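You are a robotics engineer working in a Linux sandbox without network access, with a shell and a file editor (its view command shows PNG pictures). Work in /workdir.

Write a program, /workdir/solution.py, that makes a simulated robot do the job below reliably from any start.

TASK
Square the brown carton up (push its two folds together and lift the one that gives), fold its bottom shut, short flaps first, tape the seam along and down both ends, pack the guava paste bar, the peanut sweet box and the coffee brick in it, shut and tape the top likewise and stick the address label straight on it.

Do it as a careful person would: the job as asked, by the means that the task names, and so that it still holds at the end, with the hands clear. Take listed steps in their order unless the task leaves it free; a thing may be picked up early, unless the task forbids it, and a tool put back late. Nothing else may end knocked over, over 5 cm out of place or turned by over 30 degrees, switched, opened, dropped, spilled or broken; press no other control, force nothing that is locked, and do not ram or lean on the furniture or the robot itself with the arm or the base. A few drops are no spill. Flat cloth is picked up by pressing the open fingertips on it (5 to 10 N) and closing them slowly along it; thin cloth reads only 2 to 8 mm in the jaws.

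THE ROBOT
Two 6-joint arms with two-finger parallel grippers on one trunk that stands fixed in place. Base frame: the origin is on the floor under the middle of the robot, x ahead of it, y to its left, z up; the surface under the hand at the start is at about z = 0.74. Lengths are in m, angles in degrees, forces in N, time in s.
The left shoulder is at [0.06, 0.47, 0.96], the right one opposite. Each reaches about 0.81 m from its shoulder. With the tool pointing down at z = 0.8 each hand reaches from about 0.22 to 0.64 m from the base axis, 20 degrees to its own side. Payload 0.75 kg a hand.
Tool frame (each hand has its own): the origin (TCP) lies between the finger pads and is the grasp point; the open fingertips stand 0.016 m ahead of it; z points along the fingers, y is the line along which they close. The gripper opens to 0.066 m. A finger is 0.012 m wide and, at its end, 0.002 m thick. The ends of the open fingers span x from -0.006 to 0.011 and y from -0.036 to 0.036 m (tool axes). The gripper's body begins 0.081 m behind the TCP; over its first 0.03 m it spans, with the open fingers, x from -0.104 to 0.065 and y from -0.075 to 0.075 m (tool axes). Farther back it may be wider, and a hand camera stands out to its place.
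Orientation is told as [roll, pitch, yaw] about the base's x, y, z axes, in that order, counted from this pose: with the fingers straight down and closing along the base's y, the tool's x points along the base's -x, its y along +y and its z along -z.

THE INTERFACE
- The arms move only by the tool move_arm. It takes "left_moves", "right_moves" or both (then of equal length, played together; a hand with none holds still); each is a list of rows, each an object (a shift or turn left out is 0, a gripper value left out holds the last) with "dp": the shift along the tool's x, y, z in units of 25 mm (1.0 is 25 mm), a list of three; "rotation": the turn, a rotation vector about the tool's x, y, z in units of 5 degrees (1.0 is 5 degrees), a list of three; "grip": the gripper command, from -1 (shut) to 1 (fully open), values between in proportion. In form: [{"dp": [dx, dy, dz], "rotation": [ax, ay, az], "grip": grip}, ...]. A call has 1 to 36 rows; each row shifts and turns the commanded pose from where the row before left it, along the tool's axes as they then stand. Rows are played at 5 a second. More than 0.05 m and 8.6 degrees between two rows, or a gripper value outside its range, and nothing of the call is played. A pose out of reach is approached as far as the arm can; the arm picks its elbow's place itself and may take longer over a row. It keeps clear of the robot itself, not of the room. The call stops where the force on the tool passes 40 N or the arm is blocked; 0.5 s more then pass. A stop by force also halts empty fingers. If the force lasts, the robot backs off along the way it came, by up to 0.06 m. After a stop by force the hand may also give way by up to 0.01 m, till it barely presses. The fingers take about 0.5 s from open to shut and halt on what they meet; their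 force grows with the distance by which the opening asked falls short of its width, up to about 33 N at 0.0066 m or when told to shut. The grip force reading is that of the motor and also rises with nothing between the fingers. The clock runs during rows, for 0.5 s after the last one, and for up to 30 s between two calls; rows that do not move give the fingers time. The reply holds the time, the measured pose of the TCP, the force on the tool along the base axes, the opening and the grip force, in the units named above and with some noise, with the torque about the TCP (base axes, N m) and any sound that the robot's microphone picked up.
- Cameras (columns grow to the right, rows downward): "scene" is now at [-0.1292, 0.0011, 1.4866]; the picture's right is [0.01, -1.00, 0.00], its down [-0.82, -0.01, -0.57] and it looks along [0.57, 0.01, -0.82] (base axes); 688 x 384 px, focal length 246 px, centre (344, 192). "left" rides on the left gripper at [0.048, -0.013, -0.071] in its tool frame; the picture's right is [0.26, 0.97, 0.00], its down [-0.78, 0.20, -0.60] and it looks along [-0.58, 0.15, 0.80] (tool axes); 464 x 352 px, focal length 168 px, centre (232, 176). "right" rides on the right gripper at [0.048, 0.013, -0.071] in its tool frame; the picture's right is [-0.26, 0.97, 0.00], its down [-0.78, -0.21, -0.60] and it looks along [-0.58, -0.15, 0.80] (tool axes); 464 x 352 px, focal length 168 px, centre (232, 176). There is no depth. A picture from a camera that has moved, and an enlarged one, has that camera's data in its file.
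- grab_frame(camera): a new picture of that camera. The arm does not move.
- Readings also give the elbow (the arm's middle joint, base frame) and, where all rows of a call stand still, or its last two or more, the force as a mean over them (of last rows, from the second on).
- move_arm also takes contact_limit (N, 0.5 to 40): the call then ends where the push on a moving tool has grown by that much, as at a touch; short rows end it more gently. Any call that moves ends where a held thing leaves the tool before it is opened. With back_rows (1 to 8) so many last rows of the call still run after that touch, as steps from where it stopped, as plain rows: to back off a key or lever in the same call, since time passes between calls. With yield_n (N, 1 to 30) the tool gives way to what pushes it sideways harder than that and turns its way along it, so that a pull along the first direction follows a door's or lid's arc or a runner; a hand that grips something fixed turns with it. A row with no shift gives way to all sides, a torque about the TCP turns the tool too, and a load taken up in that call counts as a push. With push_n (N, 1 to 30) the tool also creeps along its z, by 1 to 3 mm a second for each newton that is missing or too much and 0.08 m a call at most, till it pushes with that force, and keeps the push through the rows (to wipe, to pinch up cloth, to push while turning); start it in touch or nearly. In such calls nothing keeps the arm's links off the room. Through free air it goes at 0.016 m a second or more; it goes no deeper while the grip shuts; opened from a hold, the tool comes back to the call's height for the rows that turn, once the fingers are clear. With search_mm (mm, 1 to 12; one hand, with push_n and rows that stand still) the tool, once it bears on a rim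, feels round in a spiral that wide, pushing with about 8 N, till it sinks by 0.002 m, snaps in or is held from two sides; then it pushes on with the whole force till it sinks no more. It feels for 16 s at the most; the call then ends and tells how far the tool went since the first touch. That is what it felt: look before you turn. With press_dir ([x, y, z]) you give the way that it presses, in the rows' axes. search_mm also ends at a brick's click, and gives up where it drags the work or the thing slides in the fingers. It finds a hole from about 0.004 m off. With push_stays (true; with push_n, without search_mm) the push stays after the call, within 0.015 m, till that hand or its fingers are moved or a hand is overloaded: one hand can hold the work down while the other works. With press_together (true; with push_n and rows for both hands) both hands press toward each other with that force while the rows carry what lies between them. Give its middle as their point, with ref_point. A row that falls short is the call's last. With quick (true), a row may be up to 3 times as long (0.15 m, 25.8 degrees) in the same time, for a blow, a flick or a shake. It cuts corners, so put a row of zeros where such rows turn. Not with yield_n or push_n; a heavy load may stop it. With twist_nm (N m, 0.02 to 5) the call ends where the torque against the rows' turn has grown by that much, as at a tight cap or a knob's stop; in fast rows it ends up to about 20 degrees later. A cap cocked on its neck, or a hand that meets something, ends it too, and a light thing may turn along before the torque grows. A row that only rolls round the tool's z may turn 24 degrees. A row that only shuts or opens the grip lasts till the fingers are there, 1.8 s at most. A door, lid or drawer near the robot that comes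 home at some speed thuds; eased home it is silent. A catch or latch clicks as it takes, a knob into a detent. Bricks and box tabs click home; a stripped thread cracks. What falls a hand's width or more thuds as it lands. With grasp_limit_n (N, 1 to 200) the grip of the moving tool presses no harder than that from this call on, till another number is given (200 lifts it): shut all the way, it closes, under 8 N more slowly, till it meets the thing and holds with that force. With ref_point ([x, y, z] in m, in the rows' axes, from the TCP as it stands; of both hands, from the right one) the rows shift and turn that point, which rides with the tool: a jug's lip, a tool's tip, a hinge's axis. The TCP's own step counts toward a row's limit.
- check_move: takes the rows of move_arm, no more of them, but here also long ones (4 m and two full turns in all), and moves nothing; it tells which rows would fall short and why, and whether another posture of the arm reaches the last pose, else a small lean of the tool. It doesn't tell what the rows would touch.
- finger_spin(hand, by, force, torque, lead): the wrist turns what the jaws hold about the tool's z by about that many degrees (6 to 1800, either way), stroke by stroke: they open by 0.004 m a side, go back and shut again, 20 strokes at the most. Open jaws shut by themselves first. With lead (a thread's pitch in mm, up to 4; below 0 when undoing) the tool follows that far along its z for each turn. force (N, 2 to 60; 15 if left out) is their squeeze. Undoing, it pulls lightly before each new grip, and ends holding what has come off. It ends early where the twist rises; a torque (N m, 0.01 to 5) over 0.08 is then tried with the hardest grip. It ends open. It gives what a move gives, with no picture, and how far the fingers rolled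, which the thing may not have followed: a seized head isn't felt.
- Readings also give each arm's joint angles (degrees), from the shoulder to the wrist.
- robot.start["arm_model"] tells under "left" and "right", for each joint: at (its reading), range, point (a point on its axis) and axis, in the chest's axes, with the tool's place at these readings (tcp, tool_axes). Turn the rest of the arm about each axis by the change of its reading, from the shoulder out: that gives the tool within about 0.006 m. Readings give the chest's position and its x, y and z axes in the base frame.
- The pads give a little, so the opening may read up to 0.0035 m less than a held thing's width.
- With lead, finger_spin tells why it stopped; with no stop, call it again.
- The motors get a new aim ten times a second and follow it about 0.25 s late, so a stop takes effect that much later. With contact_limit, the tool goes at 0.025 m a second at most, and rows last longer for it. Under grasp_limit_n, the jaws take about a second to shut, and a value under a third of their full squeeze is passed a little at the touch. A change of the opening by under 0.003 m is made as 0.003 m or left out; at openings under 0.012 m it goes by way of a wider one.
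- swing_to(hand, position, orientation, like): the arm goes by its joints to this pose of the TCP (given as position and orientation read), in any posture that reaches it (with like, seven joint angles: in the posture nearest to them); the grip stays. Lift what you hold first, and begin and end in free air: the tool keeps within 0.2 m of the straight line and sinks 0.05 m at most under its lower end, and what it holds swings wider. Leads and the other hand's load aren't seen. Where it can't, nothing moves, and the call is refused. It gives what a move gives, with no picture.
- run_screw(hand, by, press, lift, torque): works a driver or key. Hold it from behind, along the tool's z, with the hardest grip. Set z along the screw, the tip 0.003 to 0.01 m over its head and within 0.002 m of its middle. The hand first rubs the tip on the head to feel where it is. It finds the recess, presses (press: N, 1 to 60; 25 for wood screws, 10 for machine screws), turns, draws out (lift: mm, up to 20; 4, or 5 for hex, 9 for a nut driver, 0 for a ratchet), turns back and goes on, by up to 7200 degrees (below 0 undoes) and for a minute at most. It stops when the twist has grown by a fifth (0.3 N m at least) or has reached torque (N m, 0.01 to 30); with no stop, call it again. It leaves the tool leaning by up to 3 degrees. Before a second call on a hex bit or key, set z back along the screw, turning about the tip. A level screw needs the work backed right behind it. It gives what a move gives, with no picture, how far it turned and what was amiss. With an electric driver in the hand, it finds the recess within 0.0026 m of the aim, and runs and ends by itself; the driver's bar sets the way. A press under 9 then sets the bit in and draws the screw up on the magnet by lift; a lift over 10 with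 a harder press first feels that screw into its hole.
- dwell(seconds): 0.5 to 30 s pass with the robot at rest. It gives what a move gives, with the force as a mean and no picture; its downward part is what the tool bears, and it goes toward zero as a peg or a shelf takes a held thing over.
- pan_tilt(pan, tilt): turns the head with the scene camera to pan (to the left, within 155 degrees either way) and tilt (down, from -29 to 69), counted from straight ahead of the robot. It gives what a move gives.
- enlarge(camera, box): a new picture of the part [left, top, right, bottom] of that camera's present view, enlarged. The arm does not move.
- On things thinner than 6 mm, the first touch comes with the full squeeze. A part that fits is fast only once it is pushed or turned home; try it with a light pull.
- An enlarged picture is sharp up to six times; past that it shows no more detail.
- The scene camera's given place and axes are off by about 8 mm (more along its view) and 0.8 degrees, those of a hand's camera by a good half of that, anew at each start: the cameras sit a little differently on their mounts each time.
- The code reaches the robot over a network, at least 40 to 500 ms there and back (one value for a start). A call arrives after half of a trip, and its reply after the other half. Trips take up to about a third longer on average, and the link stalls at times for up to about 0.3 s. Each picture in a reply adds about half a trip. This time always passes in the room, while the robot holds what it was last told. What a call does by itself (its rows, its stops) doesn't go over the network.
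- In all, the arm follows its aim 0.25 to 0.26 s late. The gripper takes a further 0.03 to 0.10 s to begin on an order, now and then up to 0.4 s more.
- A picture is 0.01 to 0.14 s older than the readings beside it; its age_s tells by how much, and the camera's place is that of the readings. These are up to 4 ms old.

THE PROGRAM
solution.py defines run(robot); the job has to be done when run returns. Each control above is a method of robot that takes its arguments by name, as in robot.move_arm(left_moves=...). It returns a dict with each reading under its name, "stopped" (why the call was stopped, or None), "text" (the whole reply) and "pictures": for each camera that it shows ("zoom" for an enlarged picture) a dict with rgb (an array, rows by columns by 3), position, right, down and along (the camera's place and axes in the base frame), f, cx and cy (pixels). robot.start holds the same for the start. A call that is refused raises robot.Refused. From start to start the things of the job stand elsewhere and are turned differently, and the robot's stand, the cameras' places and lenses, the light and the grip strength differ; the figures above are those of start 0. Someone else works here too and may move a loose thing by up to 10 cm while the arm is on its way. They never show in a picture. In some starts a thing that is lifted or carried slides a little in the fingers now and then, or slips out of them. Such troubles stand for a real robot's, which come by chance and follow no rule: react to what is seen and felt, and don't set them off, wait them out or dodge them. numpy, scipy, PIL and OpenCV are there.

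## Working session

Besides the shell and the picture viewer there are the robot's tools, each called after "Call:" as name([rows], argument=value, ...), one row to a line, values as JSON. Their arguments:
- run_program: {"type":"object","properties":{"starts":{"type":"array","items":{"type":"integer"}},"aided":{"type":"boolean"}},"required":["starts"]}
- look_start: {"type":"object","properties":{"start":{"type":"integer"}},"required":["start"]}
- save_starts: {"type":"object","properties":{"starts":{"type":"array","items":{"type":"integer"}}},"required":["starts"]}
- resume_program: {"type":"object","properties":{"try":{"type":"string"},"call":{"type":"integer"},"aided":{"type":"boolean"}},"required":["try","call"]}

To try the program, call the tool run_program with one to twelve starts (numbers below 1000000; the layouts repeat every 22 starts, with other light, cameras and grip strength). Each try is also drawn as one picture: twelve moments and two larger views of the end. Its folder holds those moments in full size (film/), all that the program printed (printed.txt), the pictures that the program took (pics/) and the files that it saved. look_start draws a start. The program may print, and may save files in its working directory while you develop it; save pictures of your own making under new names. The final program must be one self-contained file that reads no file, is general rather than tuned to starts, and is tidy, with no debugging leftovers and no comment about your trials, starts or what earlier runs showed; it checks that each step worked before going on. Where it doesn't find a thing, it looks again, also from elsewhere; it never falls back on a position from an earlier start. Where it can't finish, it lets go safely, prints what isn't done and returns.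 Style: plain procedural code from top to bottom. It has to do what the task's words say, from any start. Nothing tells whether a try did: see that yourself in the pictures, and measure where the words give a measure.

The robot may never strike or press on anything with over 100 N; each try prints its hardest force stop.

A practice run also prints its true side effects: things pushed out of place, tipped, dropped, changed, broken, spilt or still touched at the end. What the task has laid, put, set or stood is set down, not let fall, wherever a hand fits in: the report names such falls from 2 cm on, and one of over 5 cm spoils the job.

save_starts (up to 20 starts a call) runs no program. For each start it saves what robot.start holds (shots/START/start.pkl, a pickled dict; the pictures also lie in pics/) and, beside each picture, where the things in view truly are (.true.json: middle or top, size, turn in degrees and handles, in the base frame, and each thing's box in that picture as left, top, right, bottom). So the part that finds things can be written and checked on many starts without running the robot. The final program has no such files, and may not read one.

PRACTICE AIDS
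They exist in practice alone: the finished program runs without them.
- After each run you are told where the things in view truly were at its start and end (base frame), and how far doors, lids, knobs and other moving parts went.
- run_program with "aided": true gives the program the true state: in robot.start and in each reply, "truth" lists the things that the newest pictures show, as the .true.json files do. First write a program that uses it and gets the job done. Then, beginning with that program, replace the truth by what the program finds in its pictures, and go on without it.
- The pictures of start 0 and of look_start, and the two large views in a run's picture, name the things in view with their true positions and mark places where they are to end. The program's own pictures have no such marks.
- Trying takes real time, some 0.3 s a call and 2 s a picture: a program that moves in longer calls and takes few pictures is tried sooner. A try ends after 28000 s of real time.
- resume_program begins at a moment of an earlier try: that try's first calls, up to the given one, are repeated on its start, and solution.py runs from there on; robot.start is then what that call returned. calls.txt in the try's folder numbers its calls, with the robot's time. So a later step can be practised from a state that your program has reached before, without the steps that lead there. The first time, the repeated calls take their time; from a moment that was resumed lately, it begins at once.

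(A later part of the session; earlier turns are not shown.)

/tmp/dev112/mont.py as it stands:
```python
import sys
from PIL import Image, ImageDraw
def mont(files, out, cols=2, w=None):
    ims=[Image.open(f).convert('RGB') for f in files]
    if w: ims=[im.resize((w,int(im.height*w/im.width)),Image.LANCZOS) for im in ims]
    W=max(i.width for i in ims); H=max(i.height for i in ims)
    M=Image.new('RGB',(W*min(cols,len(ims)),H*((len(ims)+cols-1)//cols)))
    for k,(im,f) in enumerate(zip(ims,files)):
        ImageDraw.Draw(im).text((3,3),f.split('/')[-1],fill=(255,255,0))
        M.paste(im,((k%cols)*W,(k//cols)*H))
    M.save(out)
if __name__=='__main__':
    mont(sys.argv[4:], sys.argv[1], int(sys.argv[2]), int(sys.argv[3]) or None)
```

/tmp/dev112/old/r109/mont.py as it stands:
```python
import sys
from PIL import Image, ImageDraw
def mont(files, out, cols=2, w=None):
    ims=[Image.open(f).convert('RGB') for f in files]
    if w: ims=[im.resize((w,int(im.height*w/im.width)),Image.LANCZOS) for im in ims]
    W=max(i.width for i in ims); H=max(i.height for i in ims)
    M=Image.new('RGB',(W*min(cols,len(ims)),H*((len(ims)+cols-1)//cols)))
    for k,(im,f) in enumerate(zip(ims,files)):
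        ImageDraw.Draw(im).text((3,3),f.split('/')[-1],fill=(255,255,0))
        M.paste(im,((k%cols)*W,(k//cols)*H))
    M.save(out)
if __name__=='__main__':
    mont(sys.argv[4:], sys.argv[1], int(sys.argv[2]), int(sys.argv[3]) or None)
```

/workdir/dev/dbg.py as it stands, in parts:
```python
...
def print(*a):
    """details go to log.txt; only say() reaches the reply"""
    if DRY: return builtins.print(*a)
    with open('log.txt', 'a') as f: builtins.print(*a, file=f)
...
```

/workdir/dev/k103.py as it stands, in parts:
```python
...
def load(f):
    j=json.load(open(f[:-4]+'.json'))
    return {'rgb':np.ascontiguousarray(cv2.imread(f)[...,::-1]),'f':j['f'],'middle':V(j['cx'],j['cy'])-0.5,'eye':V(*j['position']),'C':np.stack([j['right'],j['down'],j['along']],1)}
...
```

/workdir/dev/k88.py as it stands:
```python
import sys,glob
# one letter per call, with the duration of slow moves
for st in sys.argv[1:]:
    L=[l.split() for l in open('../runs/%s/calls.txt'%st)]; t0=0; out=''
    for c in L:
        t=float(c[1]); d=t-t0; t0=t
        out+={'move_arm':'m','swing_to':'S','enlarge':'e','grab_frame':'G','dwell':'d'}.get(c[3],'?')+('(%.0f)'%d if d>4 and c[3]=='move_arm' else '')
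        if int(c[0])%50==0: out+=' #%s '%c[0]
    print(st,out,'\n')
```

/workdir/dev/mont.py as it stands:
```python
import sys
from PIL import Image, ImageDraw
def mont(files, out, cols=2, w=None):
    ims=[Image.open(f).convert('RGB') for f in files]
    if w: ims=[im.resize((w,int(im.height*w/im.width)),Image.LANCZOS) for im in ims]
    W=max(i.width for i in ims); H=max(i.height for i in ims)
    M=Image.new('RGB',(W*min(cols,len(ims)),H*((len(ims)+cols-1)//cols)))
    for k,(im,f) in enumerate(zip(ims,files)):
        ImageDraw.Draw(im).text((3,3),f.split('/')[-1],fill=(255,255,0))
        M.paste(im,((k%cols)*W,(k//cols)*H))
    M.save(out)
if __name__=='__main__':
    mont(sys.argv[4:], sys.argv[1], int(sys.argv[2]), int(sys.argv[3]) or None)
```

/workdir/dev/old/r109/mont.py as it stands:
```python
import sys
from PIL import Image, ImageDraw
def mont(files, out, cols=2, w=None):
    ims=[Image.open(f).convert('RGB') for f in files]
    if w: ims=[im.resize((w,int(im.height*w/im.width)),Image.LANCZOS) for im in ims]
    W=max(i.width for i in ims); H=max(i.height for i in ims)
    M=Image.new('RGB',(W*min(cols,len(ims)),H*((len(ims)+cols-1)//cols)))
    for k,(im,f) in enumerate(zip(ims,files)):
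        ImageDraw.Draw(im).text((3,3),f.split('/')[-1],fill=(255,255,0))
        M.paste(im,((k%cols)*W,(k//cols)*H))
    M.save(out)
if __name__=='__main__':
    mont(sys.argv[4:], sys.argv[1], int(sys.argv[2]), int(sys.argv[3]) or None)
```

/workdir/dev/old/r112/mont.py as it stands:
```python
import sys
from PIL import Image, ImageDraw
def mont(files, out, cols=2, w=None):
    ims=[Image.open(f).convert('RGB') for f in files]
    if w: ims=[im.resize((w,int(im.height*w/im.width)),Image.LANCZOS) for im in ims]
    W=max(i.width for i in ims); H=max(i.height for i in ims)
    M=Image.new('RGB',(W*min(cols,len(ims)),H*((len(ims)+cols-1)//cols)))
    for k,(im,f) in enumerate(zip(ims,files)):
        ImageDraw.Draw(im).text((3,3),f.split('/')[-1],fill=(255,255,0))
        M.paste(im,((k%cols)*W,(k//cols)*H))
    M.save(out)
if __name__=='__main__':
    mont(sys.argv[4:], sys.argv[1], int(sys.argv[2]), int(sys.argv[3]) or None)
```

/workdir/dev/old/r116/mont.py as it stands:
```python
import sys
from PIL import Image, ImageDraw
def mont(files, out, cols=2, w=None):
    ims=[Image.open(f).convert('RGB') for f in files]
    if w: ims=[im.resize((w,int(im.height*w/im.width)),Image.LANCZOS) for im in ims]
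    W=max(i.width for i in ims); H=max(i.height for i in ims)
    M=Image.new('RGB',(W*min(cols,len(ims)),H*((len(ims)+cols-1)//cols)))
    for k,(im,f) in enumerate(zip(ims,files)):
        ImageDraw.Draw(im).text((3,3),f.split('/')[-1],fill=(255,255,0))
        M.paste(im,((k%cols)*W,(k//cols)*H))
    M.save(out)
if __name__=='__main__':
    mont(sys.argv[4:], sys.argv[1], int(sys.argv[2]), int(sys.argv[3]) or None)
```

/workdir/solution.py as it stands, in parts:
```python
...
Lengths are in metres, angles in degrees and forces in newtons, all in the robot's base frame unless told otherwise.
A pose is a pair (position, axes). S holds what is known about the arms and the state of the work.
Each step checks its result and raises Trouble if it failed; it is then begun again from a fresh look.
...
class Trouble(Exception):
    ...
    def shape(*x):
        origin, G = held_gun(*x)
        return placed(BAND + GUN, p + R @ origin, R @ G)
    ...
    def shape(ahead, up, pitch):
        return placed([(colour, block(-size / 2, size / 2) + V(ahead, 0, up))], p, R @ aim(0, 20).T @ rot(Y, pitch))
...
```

View /tmp/end.png

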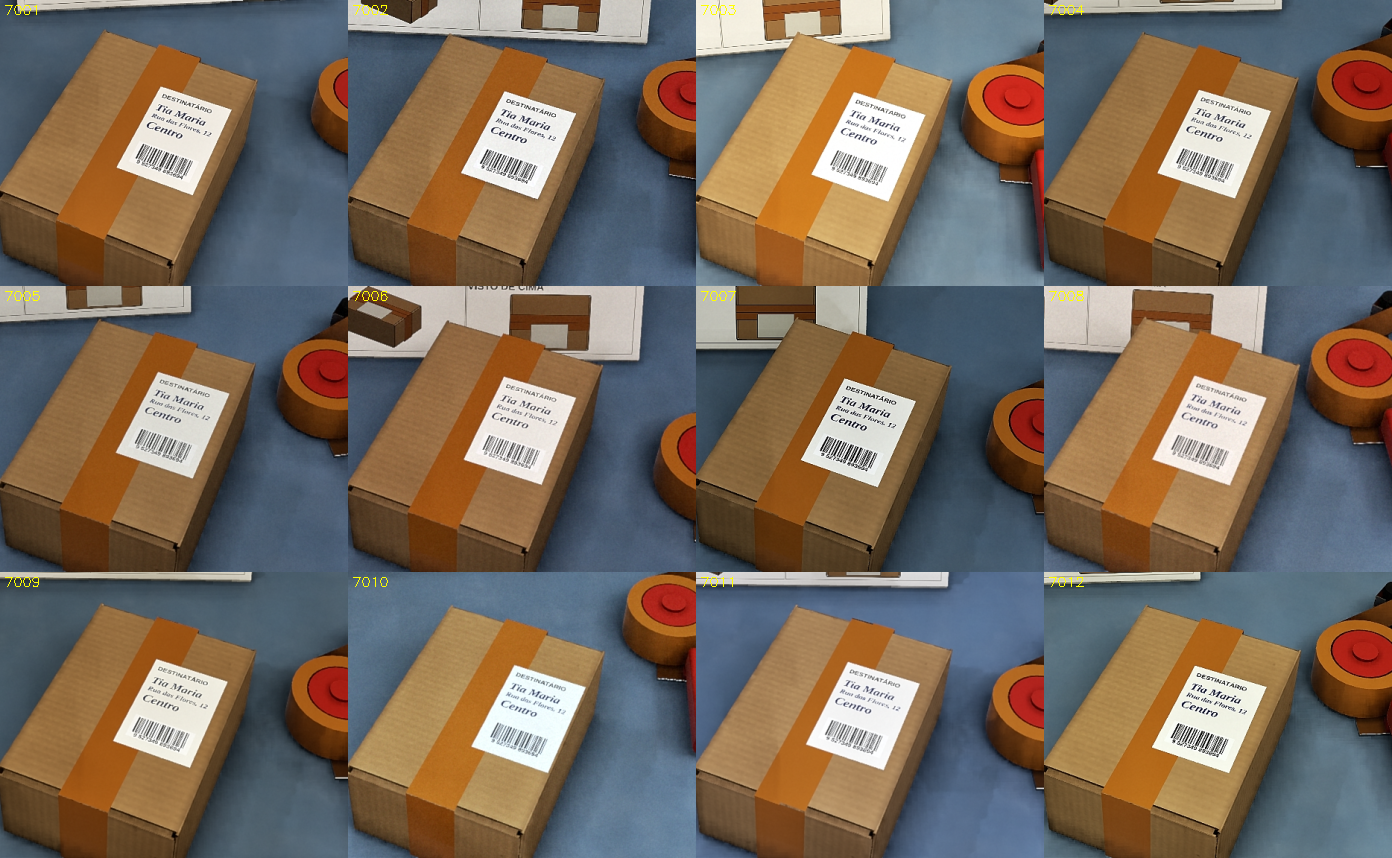

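View /tmp/far.png

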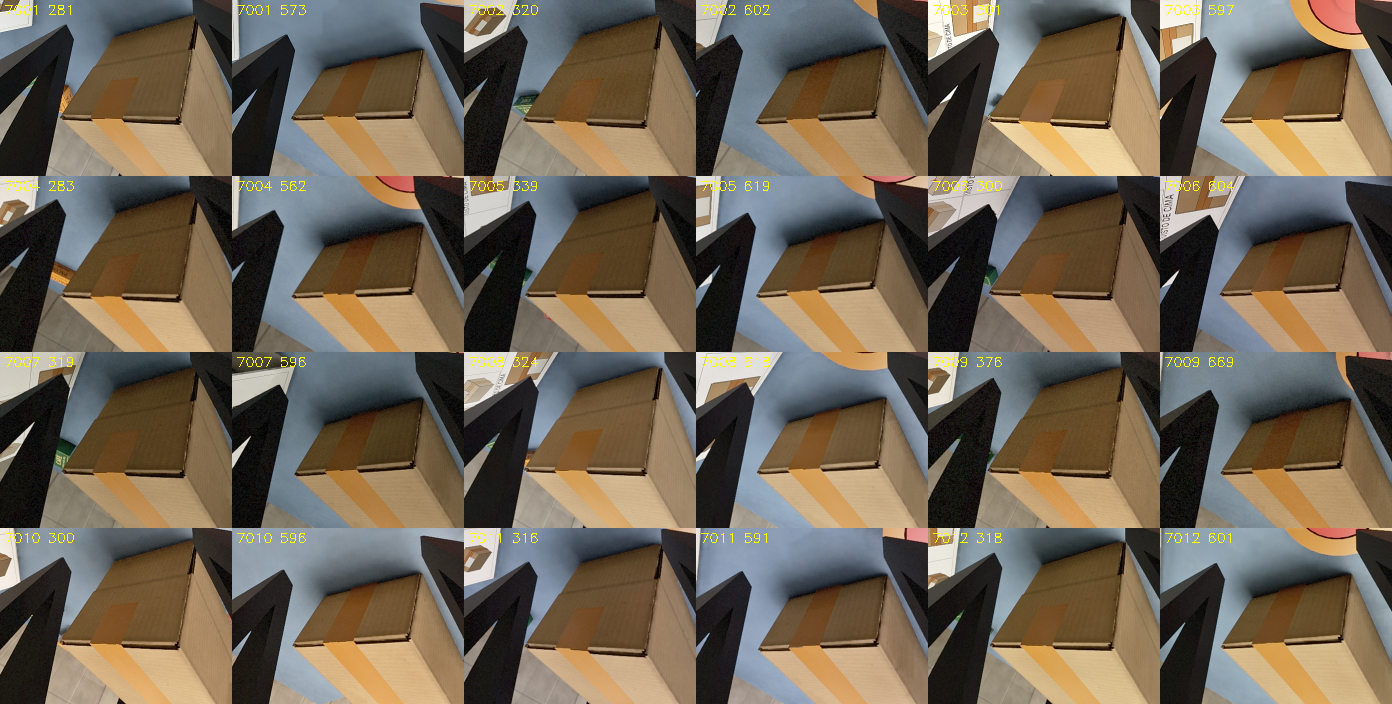

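```bash
cd /workdir/dev; python3 k88.py $(cd ../runs; ls -d 180_start*) | sed -E 's/\([0-9]+\)//g; s/ #[0-9]+ //g' | python3 -c "
import sys,re
for l in sys.stdin:
    if l.strip():
        n,s=l.split(None,1); s=re.sub(r'(.)\1{2,}',lambda m:m.group(1)+str(len(m.group(0))),s.strip()); print(n[9:],s,'\n')
"; cat sq.py
```

```text
7001 ?SSG3emdeemdeemdeemdeemdeemdeemdeemSSGeeGeeGeeGeeGeeSSmem26SmSGeeGeeS3mem8eeSSmem5dm3SmSeSSmem8SmmSeSSmem12SmmSeGeeSmem5emSmem3eeGem13Sm32SmmSGe4SmGemmSeSSmem11SmmSeeGeeSmmem5SdGemmem4SmGSeGeeSmmem5SdGemmem4SmGSeGeeSmem3SGeeSmmem7SdGemmem4SmGSeSSmem5dm4SmmSeSSmem9SmmSeSSmem8SmmSeSSmem12SmmSeGeeSmem5emSmem3eeGem15Sm32SmmSGe4SmGemmSeSSmem5SmmSeGeeSm3em4eem4em7Sm9SmmSeeSm29See 

7002 ?SSG3emdeemdeemdeemdeemdeemdeemdeemSSGeeGeeGeeGeeGeeSSmem7SmmSGeeSSmem7SmmSGeeSSmem26SmSGeeGeeSSmem8eeSSmem5dm3SmSeSSmem8SmmSeSSmem12SmmSeGeeSmem5emSmem3eeGem17Sm30SmmSGe4SmGemmSeSSmem11SmmSeeGeeSmmem5SdGemmem4SmGSeGeeSmmeem5SdGemmem4SmGSeGeeSmmem5SdGemmem4SmGSeSSmem5dm4SmmSeSSmem10SmmSeSSmem8SmmSeSSmem12SmmSeGeeSmem5emSmem3eeGem15Sm33SmmSGe4SmGemmSeSSmem8SmmSeGeeSm3em4eem5em7Sm9SmmSeeSm30See 

7003 ?SSG3emdeemdeemdeemdeemdeemdeemdeemSSGeeGeeGeeGeeGeeSSmem7SmmSGeeSSmem26SmSGeeGeeSSmem8eeSSmem5dm3SmSeSSmem8SmmSeSSmem12SmmSeGeeSmem5emSmem3eeGem15Sm32SmmSGe4SmGemmSeSSmem11SmmSeeGeeSmmem5SdGemmem4SmGSeGeeSmmem5SdGemmem4SmGSeGeeSmmem5SdGemmem4SmGSeSSmem5dm4SmmSeSSmem9SmmSeSSmem8SmmSeSSmem8SmmSeSSmem12SmmSeGeeSmem5emSmem3eeGem14Sm32SmmSGe4SmGemmSeSSmem7SmmSeGeeSmem4eemmem7Sm9SmmSeeSm27See 

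7004 ?SSG3emdeemdeemdeemdeemdeemdeemdeemSSGeeGeeGeeGeeGeeSSmem29SmSGeeGeeSSmem8eeSSmem5dm3SmSeSSmem8SmmSeSSmem12SmmSeGeeSmem5emSmem3eeGem13Sm32SmmSGe4SmGemmSeSSmem11SmmSeeGeeSmmem5SdGemmem4SmGSeGeeSmmem5SdGemmem4SmGSeGeeSmmem5SdGemmem4SmGSeSSmem5dm4SmmSeSSmem10SmmSeSSmem8SmmSeSSmem12SmmSeGeeSmem5emSmem3eeGem14Sm31SmmSGe4SmGemmSeSSmem7SmmSeGeeSmem4eemmem7Sm9SmmSeeSm27See 

7005 ?SSG3emdeemdeemdeemdeemdeemdeemdeemSSGeeGeeGeeGeeGeeSSmem7SmmSGeeSSmem7SmmSGeeSSmem26SmSGeeGeeSSmem8eeSSmem5dm3SmSeSSmem8SmmSeSSmem8SmmSeSSmem12SmmSeGeeSmem5emSmem3eeGem16Sm32SmmSGe4SmGemmSeSSmem11SmmSeeGeeSmmem5SdGemmem4SmGSeGeeSmmem6SdGemmem4SmGSeGeeSmmem5SdGemmem4SmGSeSSmem5dm4SmmSeSSmem9SmmSeSSmem8SmmSeSSmem12SmmSeGeeSmem5emSmem3eeGem14Sm33SmmSGe4SmGemmSeSSmem7SmmSeGeeSm3em4eem4em7Sm9SmmSeeSm28See 

7006 ?SSG3emdeemdeemdeemdeemdeemdeemdeemSSGeeGeeGeeGeeGeeSSmem7SmmSGeeSSmem26SmSGeeGeeSSmem8eeSSmem5dm3SmSeSSmem8SmmSeSSmem12SmmSeGeeSmem5emSmem3eeGem15Sm32SmmSGe4SmGemmSeSSmem11SSmmSeeGeeSmmem5SdGemmem4SmGSeGeeSmmem5SdGemmem4SmGSeGeeSmmem5SdGemmem4SmGSeSSmem5dm4SmmSeSSmem9SmmSeSSmem8SmmSeSSmem8SmmSeSSmem12SmmSeGeeSmem5emSSmem3eeGem15Sm35SmmSGe4SmGemmSeSSmem8SmmSeGeeSm3em4eem5em7Sm9SmmSeeSm30See 

7007 ?SSG3emdeemdeemdeemdeemdeemdeemdeemSSGeeGeeGeeGeeGeeSSmem7SmmSGeeSSmem7SmmSGeeSSmem28SmSGeeGeeSSmem8eeSSmem5dm3SmSeSSmem8SmmSeSSmem12SmmSeGeeSmem5emSmem3eeGem13Sm32SmmSGe4SmGemmSeSSmem11SmmSeeGeeSmmem5SdGemmem4SmGSeGeeSmmem5SdGemmem4SmGSeGeeSmmem5SdGemmem4SmGSeSSmem5dm4SmmSeSSmem9SmmSeSSmem8SmmSeSSmem12SmmSeGeeSmem5emSmem3eeGem15Sm30SmmSGe4SmGemmSeSSmem8SmmSeGeeSmmem4eem5em7Sm9SmmSeeSm27See 

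7008 ?SSG3emdeemdeemdeemdeemdeemdeemdeemSSGeeGeeGeeGeeGeeSSmem7SmmSGeeSSmem7SmmSGeeSSmem29SmSGeeGeeSSmem8eeSSmem5dm3SmSeSSmem7SmmSeSSmem12SmmSeGeeSmem5emSm3em3eeGem17Sm33SmmSGe4SmGemmSeSSmem11SmmSeeGeeSmmem7SdGemmem4SmGSeGeeSmmem5SdGemmem4SmGSeGeeSmem3SGeeSmmem5SdGemmem4SmGSeSSmem5dm4SmmSeSSmem10SmmSeSSmem8SmmSeSSmem12SmmSeGeeSmem5emSm3em3eeGem14Sm33SmmSGe4SmGemmSeSSmem8SmmSeGeeSmem4eem3em7Sm9SmmSeeSm30See 

7009 ?SSG3emdeemdeemdeemdeemdeemdeemdeemSSGeeGeeGeeGeeGeeSSmem7SmmSGeeSSmem7SmmSGeeSSmem12SmmSGeeGeeGeeGeeGeeSSmem7SmmSGeeSSmem26SmSGeeGeeSSmem8eeSSmem5dm3SmSeSSmem8SmmSeSSmem12SmmSeGeeSmem5emSmem3eeGem17Sm32SmmSGe4SmGemmSeSSmem11SmmSeeGeeSmmemmSeSdGeeSmmem5SdGemmem4SmGSeGeeSmmeem5SdGemmem4SmGSeGeeSmmem5SdGemmem4SmGSeSSmem5dm4SmmSeSSmem9SmmSeSSmem8SmmSeSSmem12SmmSeGeeSmem5emSmem3eeGem15Sm33SmmSGe4SmGemmSeSSmem8SmmSeGeeSm3em4eem4em7Sm9SmmSSeeSm27See 

7010 ?SSG3emdeemdeemdeemdeemdeemdeemdeemSSGeeGeeGeeGeeGeeSSmem27SmSGeeGeeSSmem8eeSSmem5dm3SmSeSSmem8SmmSeSSmem12SmmSeGeeSmem5SeGe3GeeSmem5emSmem3eeGem15Sm32SmmSGe4SmGemmSeSSmem11SmmSeeGeeSmmem5SdGemmem4SmGSeGeeSmmem8SdGemmem4SmGSeGeeSmmem6SdGemmem4SmGSeSSmem5dm4SmmSeSSmem9SmmSeSSmem7SmmSeSSmem8SmmSeSSmem12SmmSeGeeSmem5emSmem3eeGem13Sm30SmmSGe4SmGemmSeSSmem8SmmSeGeeSmem4eemmem7Sm9SmmSeeSm27See 

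7011 ?SSG3emdeemdeemdeemdeemdeemdeemdeemSSGeeGeeGeeGeeGeeSSmem7SmmSGeeSSmem7SmmSGeeSSmem28SmSGeeGeeSSmem8eeSSmem5dm3SmSeSSmem8SmmSeSSmem12SmmSeGeeSmem5emSmem3eeGem15Sm30SmmSGe4SmGemmSeSSmem11SmmSeeGeeSmmeem5SdGemmem4SmGSeGeeSmmem5SdGemmem4SmGSeGeeSmmem5SdGemmem4SmGSeSSmem5dm4SmmSeSSmem9SmmSeSSmem8SmmSeSSmem12SmmSeGeeSmem5emSmem3eeGem12Sm30SmmSGe4SmGemmSeSSmem8SmmSeGeeSmmem4eem5em7Sm9SmmSeeSm27See 

7012 ?SSG3emdeemdeemdeemdeemdeemdeemdeemSSGeeGeeGeeGeeGeeSSmem7SmmSGeeSSmem26SmSGeeGeeSSmem8eeSSmem5dm3SmSeSSmem8SmmSeSSmem8SmmSeSSmem12SmmSeGeeSmem5emSmem3eeGem13Sm33SmmSGe4SmGemmSeSSmem11SmmSeeGeeSmmem5SdGemmem4SmGSeGeeSmmem5SdGemmem4SmGSeGeeSmmem8SdGemmem4SmGSeSSmem5dm4SmmSeSSmem9SmmSeSSmem7SmmSeSSmem12SmmSeGeeSmem5emSmem3eeGem16Sm33SmmSGe4SmGemmSeSSmem8SmmSeGeeSmem4eemmem7Sm9SmmSeeSm27See 



# ---------------------------------------------------------------- squaring

MIDDLE, FLAT = V(0.42, 0.0, TABLE), 2


def both(value):
    return dict.fromkeys(HANDS, value)


def outline(parts):
    """Points along the edges of a thing, as seen from above."""
    hulls = [cv2.convexHull(points[:, :2].astype('f'))[:, 0] for _, points in parts]
    return np.concatenate([np.linspace(hull, np.roll(hull, 1, 0), 1 + 48 // len(hull)).reshape(-1, 2) for hull in hulls])


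def room(x, others):
    """How far other things are from the flat carton, and how far from the fingers that will square it."""
    points = (others - x[:2]) @ rot(Z, x[2])[:2, :2]
    def gap(low, high):
        d = np.maximum(low - points, points - high)
        return (np.linalg.norm(np.maximum(d, 0), axis=1) + np.minimum(d.max(1), 0)).min()
    return gap(V(-0.135, -0.293), V(0.135, 0.123)), min(gap(V(-0.022, 0), V(0.022, 0.17)), gap(V(-0.055, -0.325), V(0.075, 0)))


def best_place(x, others):
    """The nearest place to which the flat carton can be slid so that the fingers have room and the arms reach well."""
    def merit(goal):
        brushes = min(room(x + (goal - x) * t, others)[0] for t in (0.5, 1)) - min(room(x, others)[0], 0.005)
        return (min(room(goal, others)[1], 0.008) + 2 * min(brushes, 0) - 0.001 * max(abs(goal[2]) - 10, 0)
                - 0.03 * np.linalg.norm((goal - x) * (1, 1, 0.003)) - 0.003 * np.any(goal != x))
    return max([x] + [V(a, x[1] + b, yaw) for a in np.arange(0.375, max(x[0], 0.39), 0.015)
                      for b in np.arange(-0.06, 0.061, 0.01) for yaw in (-10, -5, 0, 5, 10)], key=merit)


def slide_flat(start, goal):
    """Slide the flat carton with the fingertips on it."""
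    def hands(x, z):
        return {h: poke(V(*x[:2], TABLE + z) + v * along(x[2] + 90), -SIDE[h] * 50, 20) for h, v in zip(HANDS, (0.08, -0.23))}
    down = {'push_n': 5, 'press_dir': list(aim(0, 20).T @ -Z)}
    for h in HANDS:
        swing(h, hands(start, 0.15)[h])
    move(**hands(start, 0.06), grips=both(-1))
    stays(tube, start, 0.9, trust=400)
    move(**hands(start, 0.024), speed=0.04, hold=1)
    learn(*HANDS)
    move(**hands(start, 0.022), hold=10, **down); sh('onflat',*HANDS,a=True)
    drag = {h: 2 * unit(hands(goal, 0)[h][0] - hands(start, 0)[h][0]) for h in HANDS}
    move(**hands(start + 0.15 * (goal - start), 0.022), speed=0.03, push=drag, **down)
    move(**hands(goal, 0.022), speed=0.04, hold=2, **down); sh('slid',*HANDS,a=True)
    move(**hands(goal, 0.058), speed=0.05, push=both(0 * Z))
    withdraw()


def stop_pose(c, yaw, tilt, out=0.0, up=0.0):
    """The left hand's shut fingers against the left fold of the lying carton."""
    u = along(yaw)
    return tip(c + (0.124 + out) * along(yaw + 90) + (0.002 + up) * Z, frame(rot(u, -tilt) @ -Z, u))


def hook_pose(c, yaw, angle, out=0.0, up=0.0):
    """The right hand's open jaws at the right fold, when that is raised by the angle."""
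    u, v = along(yaw), along(yaw + 90)
    roll, tilt, lean, under = (np.interp(angle, (0, 14, 55, 90), k) for k in (
        (-75, -75, 0, 0), (20, 20, 28, 28), (-5, -5, 10, 15), (0.012, 0.012, 0.028, 0.031)))
    R = rot(Z, yaw + roll) @ rot(X, tilt) @ DOWN @ rot(Y, -lean)
    fold = c - 0.12 * v + 0.0035 * Z + 0.17 * rot(u, -angle) @ -v
    inward = np.interp(angle, (14, 55, 65, 90, 125), (-0.005, 0.014, 0.01, -0.0035, -0.024))
    return tip(fold + (0.0035 - under + up) * Z + (inward - out) * v + 0.034 * R[:, 1], R)


def find_lying():
    """The middle and turn of the lying carton, and how far it is open."""
    return find('carton', tube, [(yaw, angle) for yaw in range(-45, 46, 15) for angle in (2, 30, 60, 90)], 0, 0.9)


def make_room(x):
    """Slide the flat carton to where there is room to square it."""
    others = outline(lying_gun(*find_gun()[0]) + [part for name in GOODS for part in ware(name)(*find_ware(name))])
    for _ in range(2):
        goal = best_place(x[:3], others); tell('room', x, room(x, others), goal, room(goal, others))
        if np.linalg.norm((goal - x[:3]) * (1, 1, 0.002)) > 0.008:
            slide_flat(x[:3], goal)
            x = find_lying()
    return x


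def land_at_folds(x, angle):
    """Set the left hand on the table behind the left fold, and the right one beside the right fold."""
    c, yaw, out = V(*x[:2], TABLE), x[2], 0.01 + 0.0005 * angle
    swing('left', stop_pose(c, yaw, 10, 0.012, 0.15))
    swing('right', hook_pose(c, yaw, angle, out, 0.15 - 0.001 * angle))
    move(stop_pose(c, yaw, 10, 0.012, 0.07), hook_pose(c, yaw, angle, out, 0.07), grips={'left': -1, 'right': 1})
    stays(tube, x, 0.9, trust=400)
    for out in (out, out + 0.008):
        move(stop_pose(c, yaw, 10, 0.012, 0.022), hook_pose(c, yaw, angle, out, 0.022 if angle == FLAT else 0.004), speed=0.05)
        learn(*HANDS)
        move(stop_pose(c, yaw, 15, 0.012, 0.004), hook_pose(c, yaw, angle, out, 0.004) if angle == FLAT else None, speed=0.04, push_n=4, hold=5); sh('table',*HANDS); snap('table',c-0.08*Y)
        if angle != FLAT or lag('right')[2] > -0.002:
            return


def open_up(x):
    """Push the folds together and lift the right one, till the walls stand upright in the middle of the table."""
    def squeeze(f, left, right):
        return {'left': -f * along(yaw + 90) - left * Z, 'right': f * along(yaw + 90) - right * Z}
    def span():
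        (p, R), (q, Q) = now('left'), now('right')
        return np.linalg.norm(p + TIP * R[:, 2] - q - Q @ V(0, -0.034, TIP))
    start = c, yaw = V(*x[:2], TABLE), x[2]
    first = x[3] if x[3] >= 12 else FLAT
    land_at_folds(x, first)
    if first == FLAT:
        move(stop_pose(c, yaw, 27, 0, 0.004), hook_pose(c, yaw, FLAT, 0, 0.004), speed=0.02, push_n=4, push=squeeze(4, 0, 0), hold=2)
        move(stop_pose(c, yaw, 27, 0, 0.004), hook_pose(c, yaw, FLAT, 0, 0.004), push=squeeze(18, 2, 0), hold=4); sh('squeezed',*HANDS,a=True)
    flat, angles = span(), (7, 14, 24, 30, 36, 41, 46, 51, 57, 64, 72)
    for angle in [a for a in angles if a > min(first, 70)]:
        f, t = np.interp(angle, (14, 24, 36, 46, 72), (18, 14, 10.5, 8.5, 7.5)), np.interp(angle, (24, 50, 72), (0, 0.3, 1))
        c, yaw = start[0] + t * (MIDDLE - start[0]), start[1] * (1 - t)
        up = np.interp(angle, (36, 62), (0, 0.03))
        f = min(f, 0.058 / give('right', along(yaw + 90))) if angle > 7 else f
        move(stop_pose(c, yaw, 27 + 25 * t, 0.002 * t - up / np.tan(np.radians(angle)), 0.004 + up), hook_pose(c, yaw, angle, 0, 0.004),
             speed=0.04, turn=15, push=squeeze(f, 2 - 2 * t, 0)); tell(angle, round(1000*flat), round(1000*(flat-span())), T.get('left wall',{}).get('now'), (lag('left')*1000).round(), (lag('right')*1000).round(), force('left').round(), force('right').round(), S['q']['right'].round(), round(f,1))
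        if first == FLAT and angle == 36 and not (0.015 < flat - span() < 0.045 and lag('left')[2] > -0.008):
            move([stop_pose(c, yaw, 27, 0, 0.004)], [hook_pose(c, yaw, a, 0, 0.004) for a in (24, 14, 4)], speed=0.07, push=squeeze(4, 0, 0))
            move(stop_pose(c, yaw, 15, 0.012, 0.01), hook_pose(c, yaw, FLAT, 0.01, 0.01), speed=0.04, push=both(0 * Z))
            raise Trouble('the carton does not open')
    for f in (5, 7, 9, 11):
        move(stop_pose(c, yaw, 55, 0.002, 0.034), hook_pose(c, yaw, 90), speed=0.06, push=squeeze(f, 0, 2)); sh('upright%d'%f,*HANDS,a=True)
        if (lag('right') - lag('left')) @ Y < 0:
            break
    go('right', S['goal']['right'], push_n=13, press_dir=list(S['goal']['right'][1].T @ -Z), hold=7); sh('press',*HANDS,a=True)
    require(abs(lag('right')[2]) < 0.02, "the carton's corner is not between the fingers")
    go('left', [stop_pose(c, yaw, 55, 0.02, 0.04), stop_pose(c, yaw, 50, 0.04, 0.09), stop_pose(c, yaw, 40, 0.15, 0.15)], push=0 * Z)


def overbend():
    """With the right hand on the carton's upper corner, lean the walls so far over that they spring back to square."""
    def leaning(angle, tilt=8):
        R = rot(X, tilt) @ DOWN @ rot(Y, -20)
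        return tip(finger + 0.17 * (rot(X, -angle) @ -Y - Z) - 0.034 * R[:, 1], R)
    p, R = now('right')
    finger = p + R @ V(0, 0.034, TIP)
    settle('right', -13 * Z)
    go('right', [leaning(95, 18), leaning(104)], push_n=12, speed=0.04)
    settle('right', -11 * Z)
    go('right', [leaning(a) for a in (111, 118, 125, 132)], speed=0.05, push=-3 * Z, hold=30); sh('over','right',a=True)
    go('right', [leaning(a) for a in (115, 105, 95)], speed=0.05, push=0 * Z)
    shift('right', V(0, -0.02, 0.06))
    shift('right', V(0, -0.15, 0.03))


def square():
    x = find_lying()
    if x[3] < 75:
        open_up(make_room(x) if x[3] < 12 else x)
        overbend()
        withdraw()
        x = find_lying(); sh('square',a=True)
    require(75 <= x[3] < 108, 'the carton does not stay square')
    return x
```

```bash
cd /workdir/dev; cat flap.py | sed -n '/^def fold_long/,$p'; sed -n '/^def carry/,/^def flip/p' turn.py | head -60; awk '$1>=206 && $1<=228' ../runs/180_start7010/calls.txt | tr '\n' ';'; echo; ls ../runs/180_start7010/pics | grep png | awk -F_ '$1>=200 && $1<=236' | tr '\n' ' '; echo;  ls ../runs/180_start7009/pics | grep png | awk -F_ '$1>=395 && $1<=420 || $1>=90 && $1<=130' | tr '\n' ' '; awk '$1>=92 && $1<=114' ../runs/180_start7009/calls.txt | tr '\n' ';'
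```

```text
def fold_long():
    """Fold both long flaps in at once, pushing as hard as it takes. Over the goods the short flaps stay high, so the near one leads."""
    def turn(h, angle):
        return rot(along(yaw + 90), -SIDE[h] * np.interp(angle, (0, 60, 90), (0.8 * first[h], 60, 90)))
    def inward(h, angle):
        return turn(h, angle) @ (-SIDE[h] * along(yaw))
    def hands(angle, out=0.0):
        return {h: poke(m + SIDE[h] * 0.087 * along(yaw) + S['rim'] * Z + np.interp(angle, (45, 90), (0.073, 0.062)) * turn(h, angle) @ Z
                        - (0.005 + out) * inward(h, angle), azimuth, 55) for h, azimuth in zip(HANDS, (-100, 88))}
    def folds(angle):
        nonlocal f
        for _ in range(4):
            move(**hands(angle), speed=0.03, hold=1, push={h: f * inward(h, angle) for h in HANDS}); sh('fold%d f%.0f'%(angle,f),*HANDS,a=True)
            short = sum(lag(h) @ inward(h, angle) for h in HANDS)
            f = np.clip(f + np.clip(short / sum(give(h, inward(h, angle)) for h in HANDS), -3, 4), 3, 20)
            if short < 0.012:
                return True
    if S['near'] == JAMMED or S['near'] == 0 and S['rim'] == UPRIGHT:
        start_long()
    (m, yaw), first, f = carry(TAPING), {'left': S['far'], 'right': S['near']}, 4
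    for h, pose in drawn_back(hands(0, 0.05), 0.08).items():
        swing(h, pose)
    move(**hands(0, 0.04), grips=both(-1))
    carton_stays()
    move(**hands(0, 0.013), speed=0.05)
    learn(*HANDS)
    S['near'] = JAMMED
    require(all(folds(angle) for angle in (12, 22, 30, 38)), 'the long flaps jam on the short ones')
    S.update(near=20, far=20)
    require(all(folds(angle) for angle in (48, 60, 75)), 'the long flaps are stuck')
    move(**hands(90), speed=0.03, push=both(-max(f, 10) * Z), hold=30); sh('fold90',*HANDS,a=True)
    folded = all(-0.018 < lag(h)[2] < 0.007 for h in HANDS)
    move(**{h: [hands(a, 0.003)[h] for a in (75, 60, 45, 30)] for h in HANDS}, speed=0.06, push=both(0 * Z))
    withdraw(); sh('longs',a=True)
    require(folded, 'a long flap got away from its finger')
    S.update(near=52, far=52)
def carry(goal):
    """Slide and turn the standing carton to the goal, unless it is there. Returns its middle and turn."""
    def spare(diagonal):
        return min(margin(h, pose) for d in (0, 0.1) for h, pose in drawn_back(cage(start, diagonal, 0.01), d).items())
    for _ in range(5):
        if stands_at(goal):
            return carton_place()
        start = S['carton']
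        diagonal = 1 if spare(1) > min(spare(-1), -3) else -1
        end = goal + np.clip(goal[2] - start[2], -5, 0) * Z if diagonal > 0 else V(0.405, 0, 6)
        for h, pose in drawn_back(cage(start, diagonal, 0.01), 0.1).items():
            swing(h, pose)
        move(**drawn_back(cage(start, diagonal, 0.01), 0.06), grips=both(1))
        carton_stays()
        move(**cage(start, diagonal, 0.01), speed=0.05)
        learn(*HANDS)
        move(**{h: [cage(x, diagonal, 0.004)[h] for x in np.linspace(start, end, 7)] for h in HANDS}, speed=0.06, hold=1)
        S['carton'] = end
        arrive(*HANDS); sh('carried',*HANDS,a=True)
        move(**drawn_back(cage(end, diagonal, 0.01), 0.04))
        withdraw()
    raise Trouble('the carton does not go where it should')


def flip():
206 352.6 s move_arm;207 354.8 s move_arm;208 357.3 s move_arm;209 359.0 s move_arm;210 360.3 s move_arm;211 361.9 s move_arm;212 363.5 s move_arm;213 365.1 s move_arm;214 366.2 s move_arm;215 367.4 s move_arm;216 369.0 s move_arm;217 371.1 s move_arm;218 374.0 s swing_to;219 375.6 s move_arm;220 377.1 s move_arm;221 378.7 s move_arm;222 380.3 s move_arm;223 381.7 s move_arm;224 383.3 s move_arm;225 385.9 s move_arm;226 387.4 s move_arm;227 388.6 s move_arm;228 389.8 s move_arm;
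205_zoom.png 206_scene.png 207_zoom.png 208_zoom.png 209_zoom.png 210_scene.png 211_zoom.png 212_zoom.png 215_zoom.png 222_zoom.png 226_zoom.png 231_zoom.png 232_zoom.png 233_right.png 234_zoom.png 
103_scene.png 104_zoom.png 105_zoom.png 110_zoom.png 130_scene.png 401_zoom.png 402_zoom.png 403_scene.png 404_zoom.png 405_zoom.png 409_zoom.png 413_zoom.png 416_left.png 417_zoom.png 418_zoom.png 92 121.8 s move_arm;93 122.0 s enlarge;94 123.8 s move_arm;95 126.1 s move_arm;96 127.8 s move_arm;97 129.5 s move_arm;98 130.6 s move_arm;99 131.8 s move_arm;100 133.7 s move_arm;101 135.2 s move_arm;102 136.7 s move_arm;103 138.2 s move_arm;104 139.3 s move_arm;105 140.6 s move_arm;106 142.8 s swing_to;107 143.9 s move_arm;108 145.2 s move_arm;109 147.0 s swing_to;110 147.1 s grab_frame;111 147.7 s enlarge;112 148.0 s enlarge;113 148.4 s grab_frame;114 149.7 s enlarge;
```

```bash
cd /workdir/dev; A=../runs/180_start7010/pics; B=../runs/180_start7009/pics; ls $A | grep png | awk -F_ '$1>=188 && $1<=206' | tr '\n' ' '; awk '$1>=188 && $1<=206' ../runs/180_start7010/calls.txt | tr '\n' ';'; echo; grep -n "enlarge\|grab" ../runs/180_start7010/calls.txt | awk '{print $1}' | cut -d: -f2 | awk '$1>150 && $1<215' | tr '\n' ' '; F=$(ls $A/*.png | awk -F/ '{n=substr($NF,1,3)+0} n>=194 && n<=215 && $NF ~ /zoom/' | tr '\n' ' '); python3 mont.py /tmp/m.png 4 460 $F $B/405_zoom.png $B/409_zoom.png $B/413_zoom.png $B/418_zoom.png
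```

```text
191_zoom.png 192_scene.png 193_zoom.png 194_zoom.png 197_zoom.png 205_zoom.png 206_scene.png 188 318.3 s move_arm;189 320.2 s move_arm;190 322.2 s move_arm;191 322.5 s enlarge;192 328.8 s move_arm;193 333.0 s swing_to;194 334.2 s move_arm;195 334.5 s enlarge;196 336.7 s move_arm;197 338.1 s move_arm;198 340.6 s move_arm;199 340.9 s enlarge;200 341.4 s enlarge;201 341.9 s grab_frame;202 342.2 s enlarge;203 346.6 s move_arm;204 347.8 s move_arm;205 350.4 s move_arm;206 352.6 s move_arm;
162 163 164 165 168 175 176 177 178 179 180 181 182 185 191 195 199 200 201 202 
```

View /tmp/m.png

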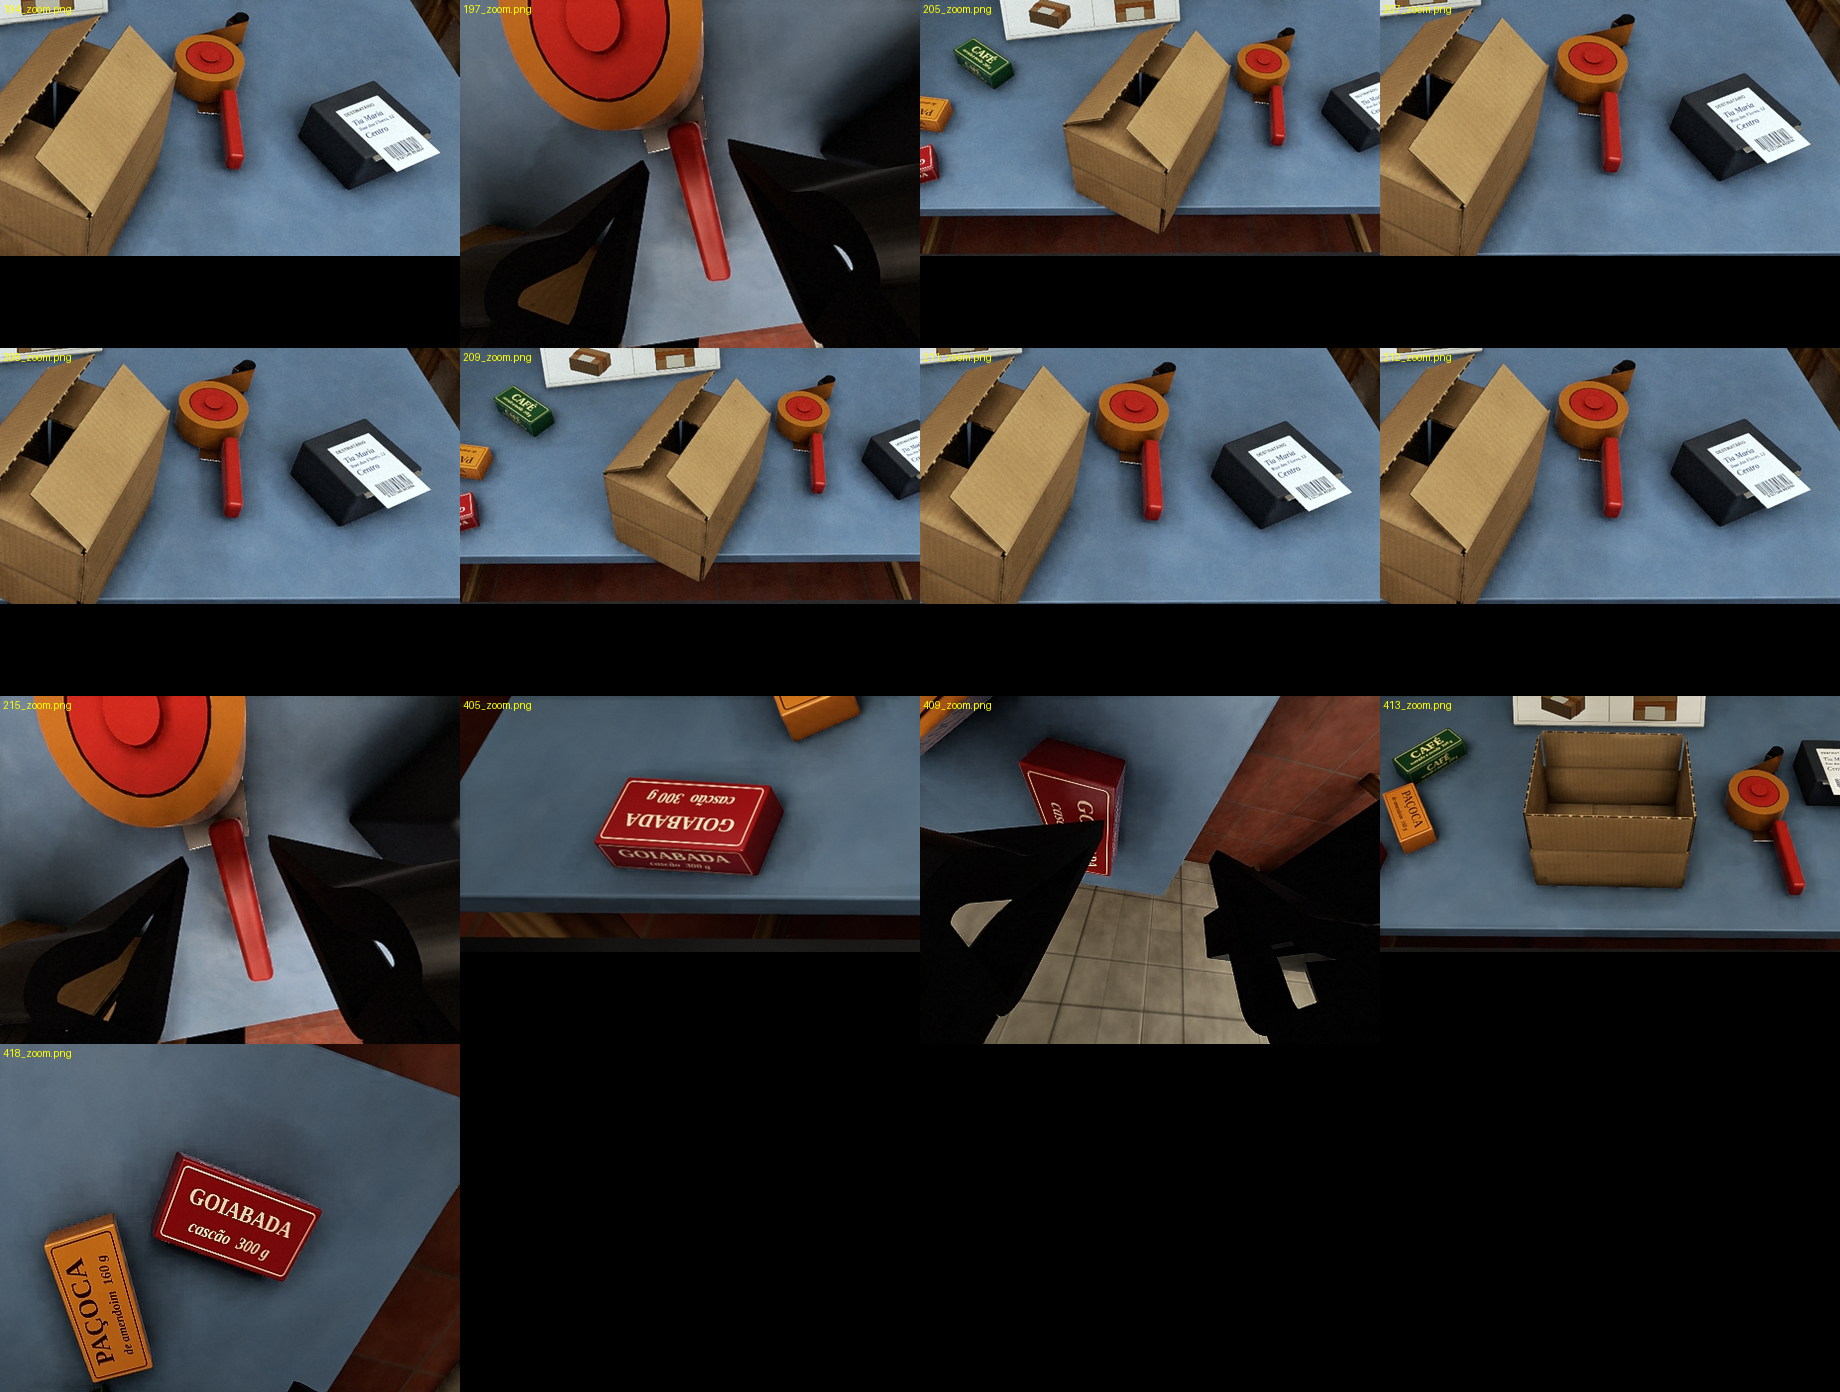

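```bash
cd /workdir/dev; awk '$1>=168 && $1<=175 || $1>=185 && $1<=191' ../runs/180_start7010/calls.txt | tr '\n' ';'; echo; python3 - <<'E'
import glob,os,json,cv2,numpy as np
ims=[]
for D in sorted(glob.glob('../runs/180_start*')):
    R=D+'/pics/'; fs=sorted(f for f in os.listdir(R) if f.endswith('.png'))
    i=[i for i,f in enumerate(fs[:-1]) if f.endswith('_right.png') and int(f[:3])>20 and json.load(open(R+fs[i+1][:-4]+'.json'))['position'][2]<1.3][0]
    im=cv2.imread(R+fs[i-1]); h,w=im.shape[:2]; im=cv2.resize(im[:,int(w*.16):int(w*.84)],(330,271),interpolation=cv2.INTER_AREA); cv2.putText(im,D[-4:],(4,14),0,0.45,(0,255,255),1); ims.append(im)
cv2.imwrite('/tmp/m.png',np.vstack([np.hstack(ims[k:k+4]) for k in (0,4,8)]))
E
md5sum ../solution.py old/f180/solution.py ../runs/180_start7012/solution.py; grep -nE "open\(|pickle|json|truth|imwrite|imread|time\.sleep|print\(" ../solution.py; head -22 ../solution.py; python3 -m pyflakes ../solution.py 2>&1 | head
```

```text
168 290.1 s enlarge;169 291.9 s move_arm;170 293.6 s move_arm;171 296.3 s move_arm;172 297.5 s move_arm;173 298.9 s move_arm;174 301.7 s swing_to;175 302.0 s enlarge;185 312.4 s enlarge;186 314.1 s move_arm;187 315.3 s move_arm;188 318.3 s move_arm;189 320.2 s move_arm;190 322.2 s move_arm;191 322.5 s enlarge;
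97ec1cf9e70aed94daa4e9bf8f86f182  ../solution.py
97ec1cf9e70aed94daa4e9bf8f86f182  old/f180/solution.py
97ec1cf9e70aed94daa4e9bf8f86f182  ../runs/180_start7012/solution.py
591:def same_print(A, B):
648:            pair = same_print(reference, P)
1756:            print('Stopped, because %s. Not done: %s.' % (trouble, ', '.join(name for name, *_ in STEPS[k:])))
1758:    print('The carton is packed, taped and labelled.')
"""Square a flat carton up, shut and tape its bottom, pack three wares in it, shut and tape its top, and label it.

Lengths are in metres, angles in degrees and forces in newtons, all in the robot's base frame unless told otherwise.
A pose is a pair (position, axes). S holds what is known about the arms and the state of the work.
Each step checks its result and raises Trouble if it failed; it is then begun again from a fresh look.
"""
import re
from contextlib import suppress
import numpy as np
import cv2
from scipy.optimize import least_squares, minimize
from scipy.spatial.transform import Rotation as Rot

X, Y, Z = np.eye(3)
DOWN = np.diag([-1.0, 1.0, -1.0])
HANDS = ('left', 'right')
SIDE = {'left': 1, 'right': -1}
SHOULDER = {'left': np.array([0.06, 0.47, 0.96]), 'right': np.array([0.06, -0.47, 0.96])}
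HEAD = np.array([-0.13, 0.0, 1.49])
TABLE = 0.74
TIP = 0.0155
STIFFNESS = np.array([78.0, 750.0, 700.0, 33.0, 110.0, 8.0])
python3.13: No module named pyflakes
```

View /tmp/m.png

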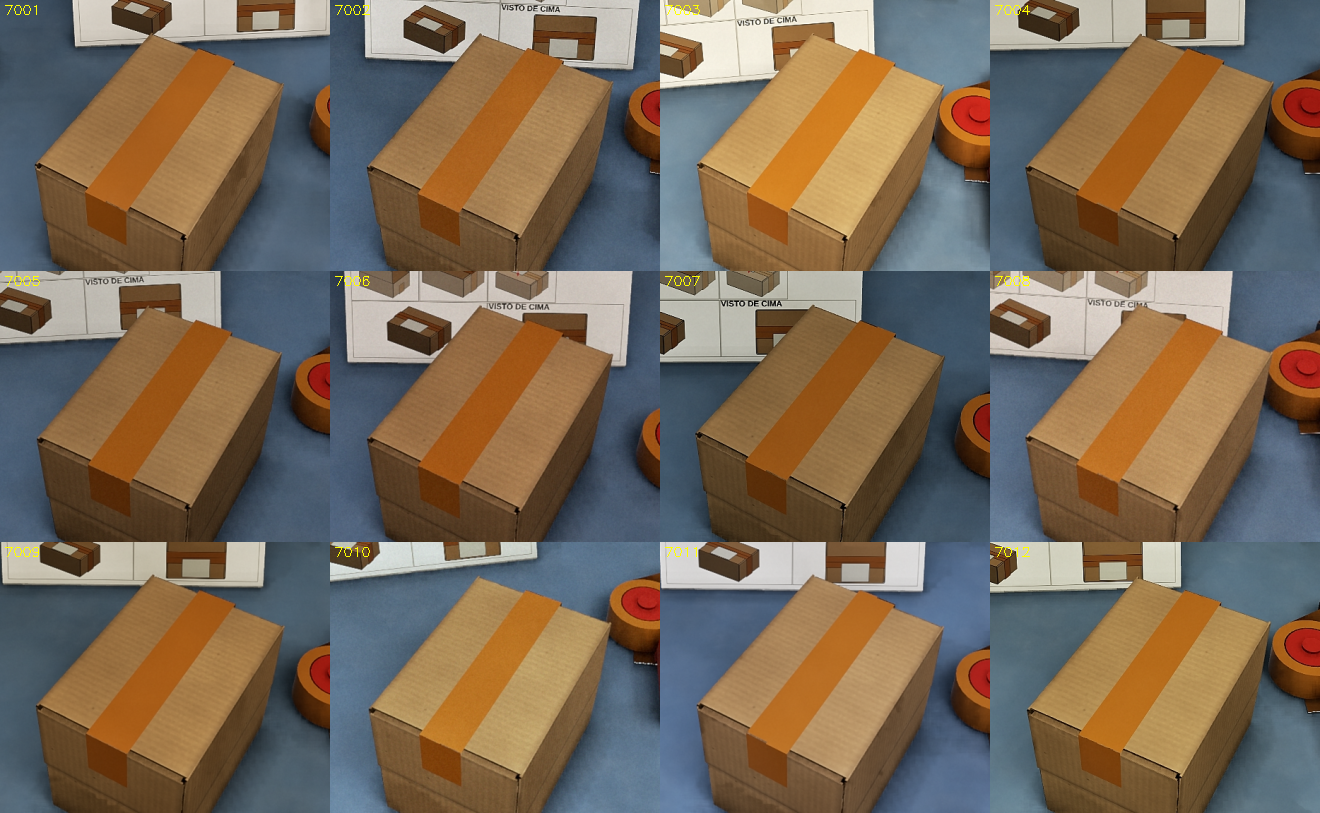

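```bash
cd /workdir/dev; md5sum ../solution.py
```

```text
97ec1cf9e70aed94daa4e9bf8f86f182  ../solution.py
```

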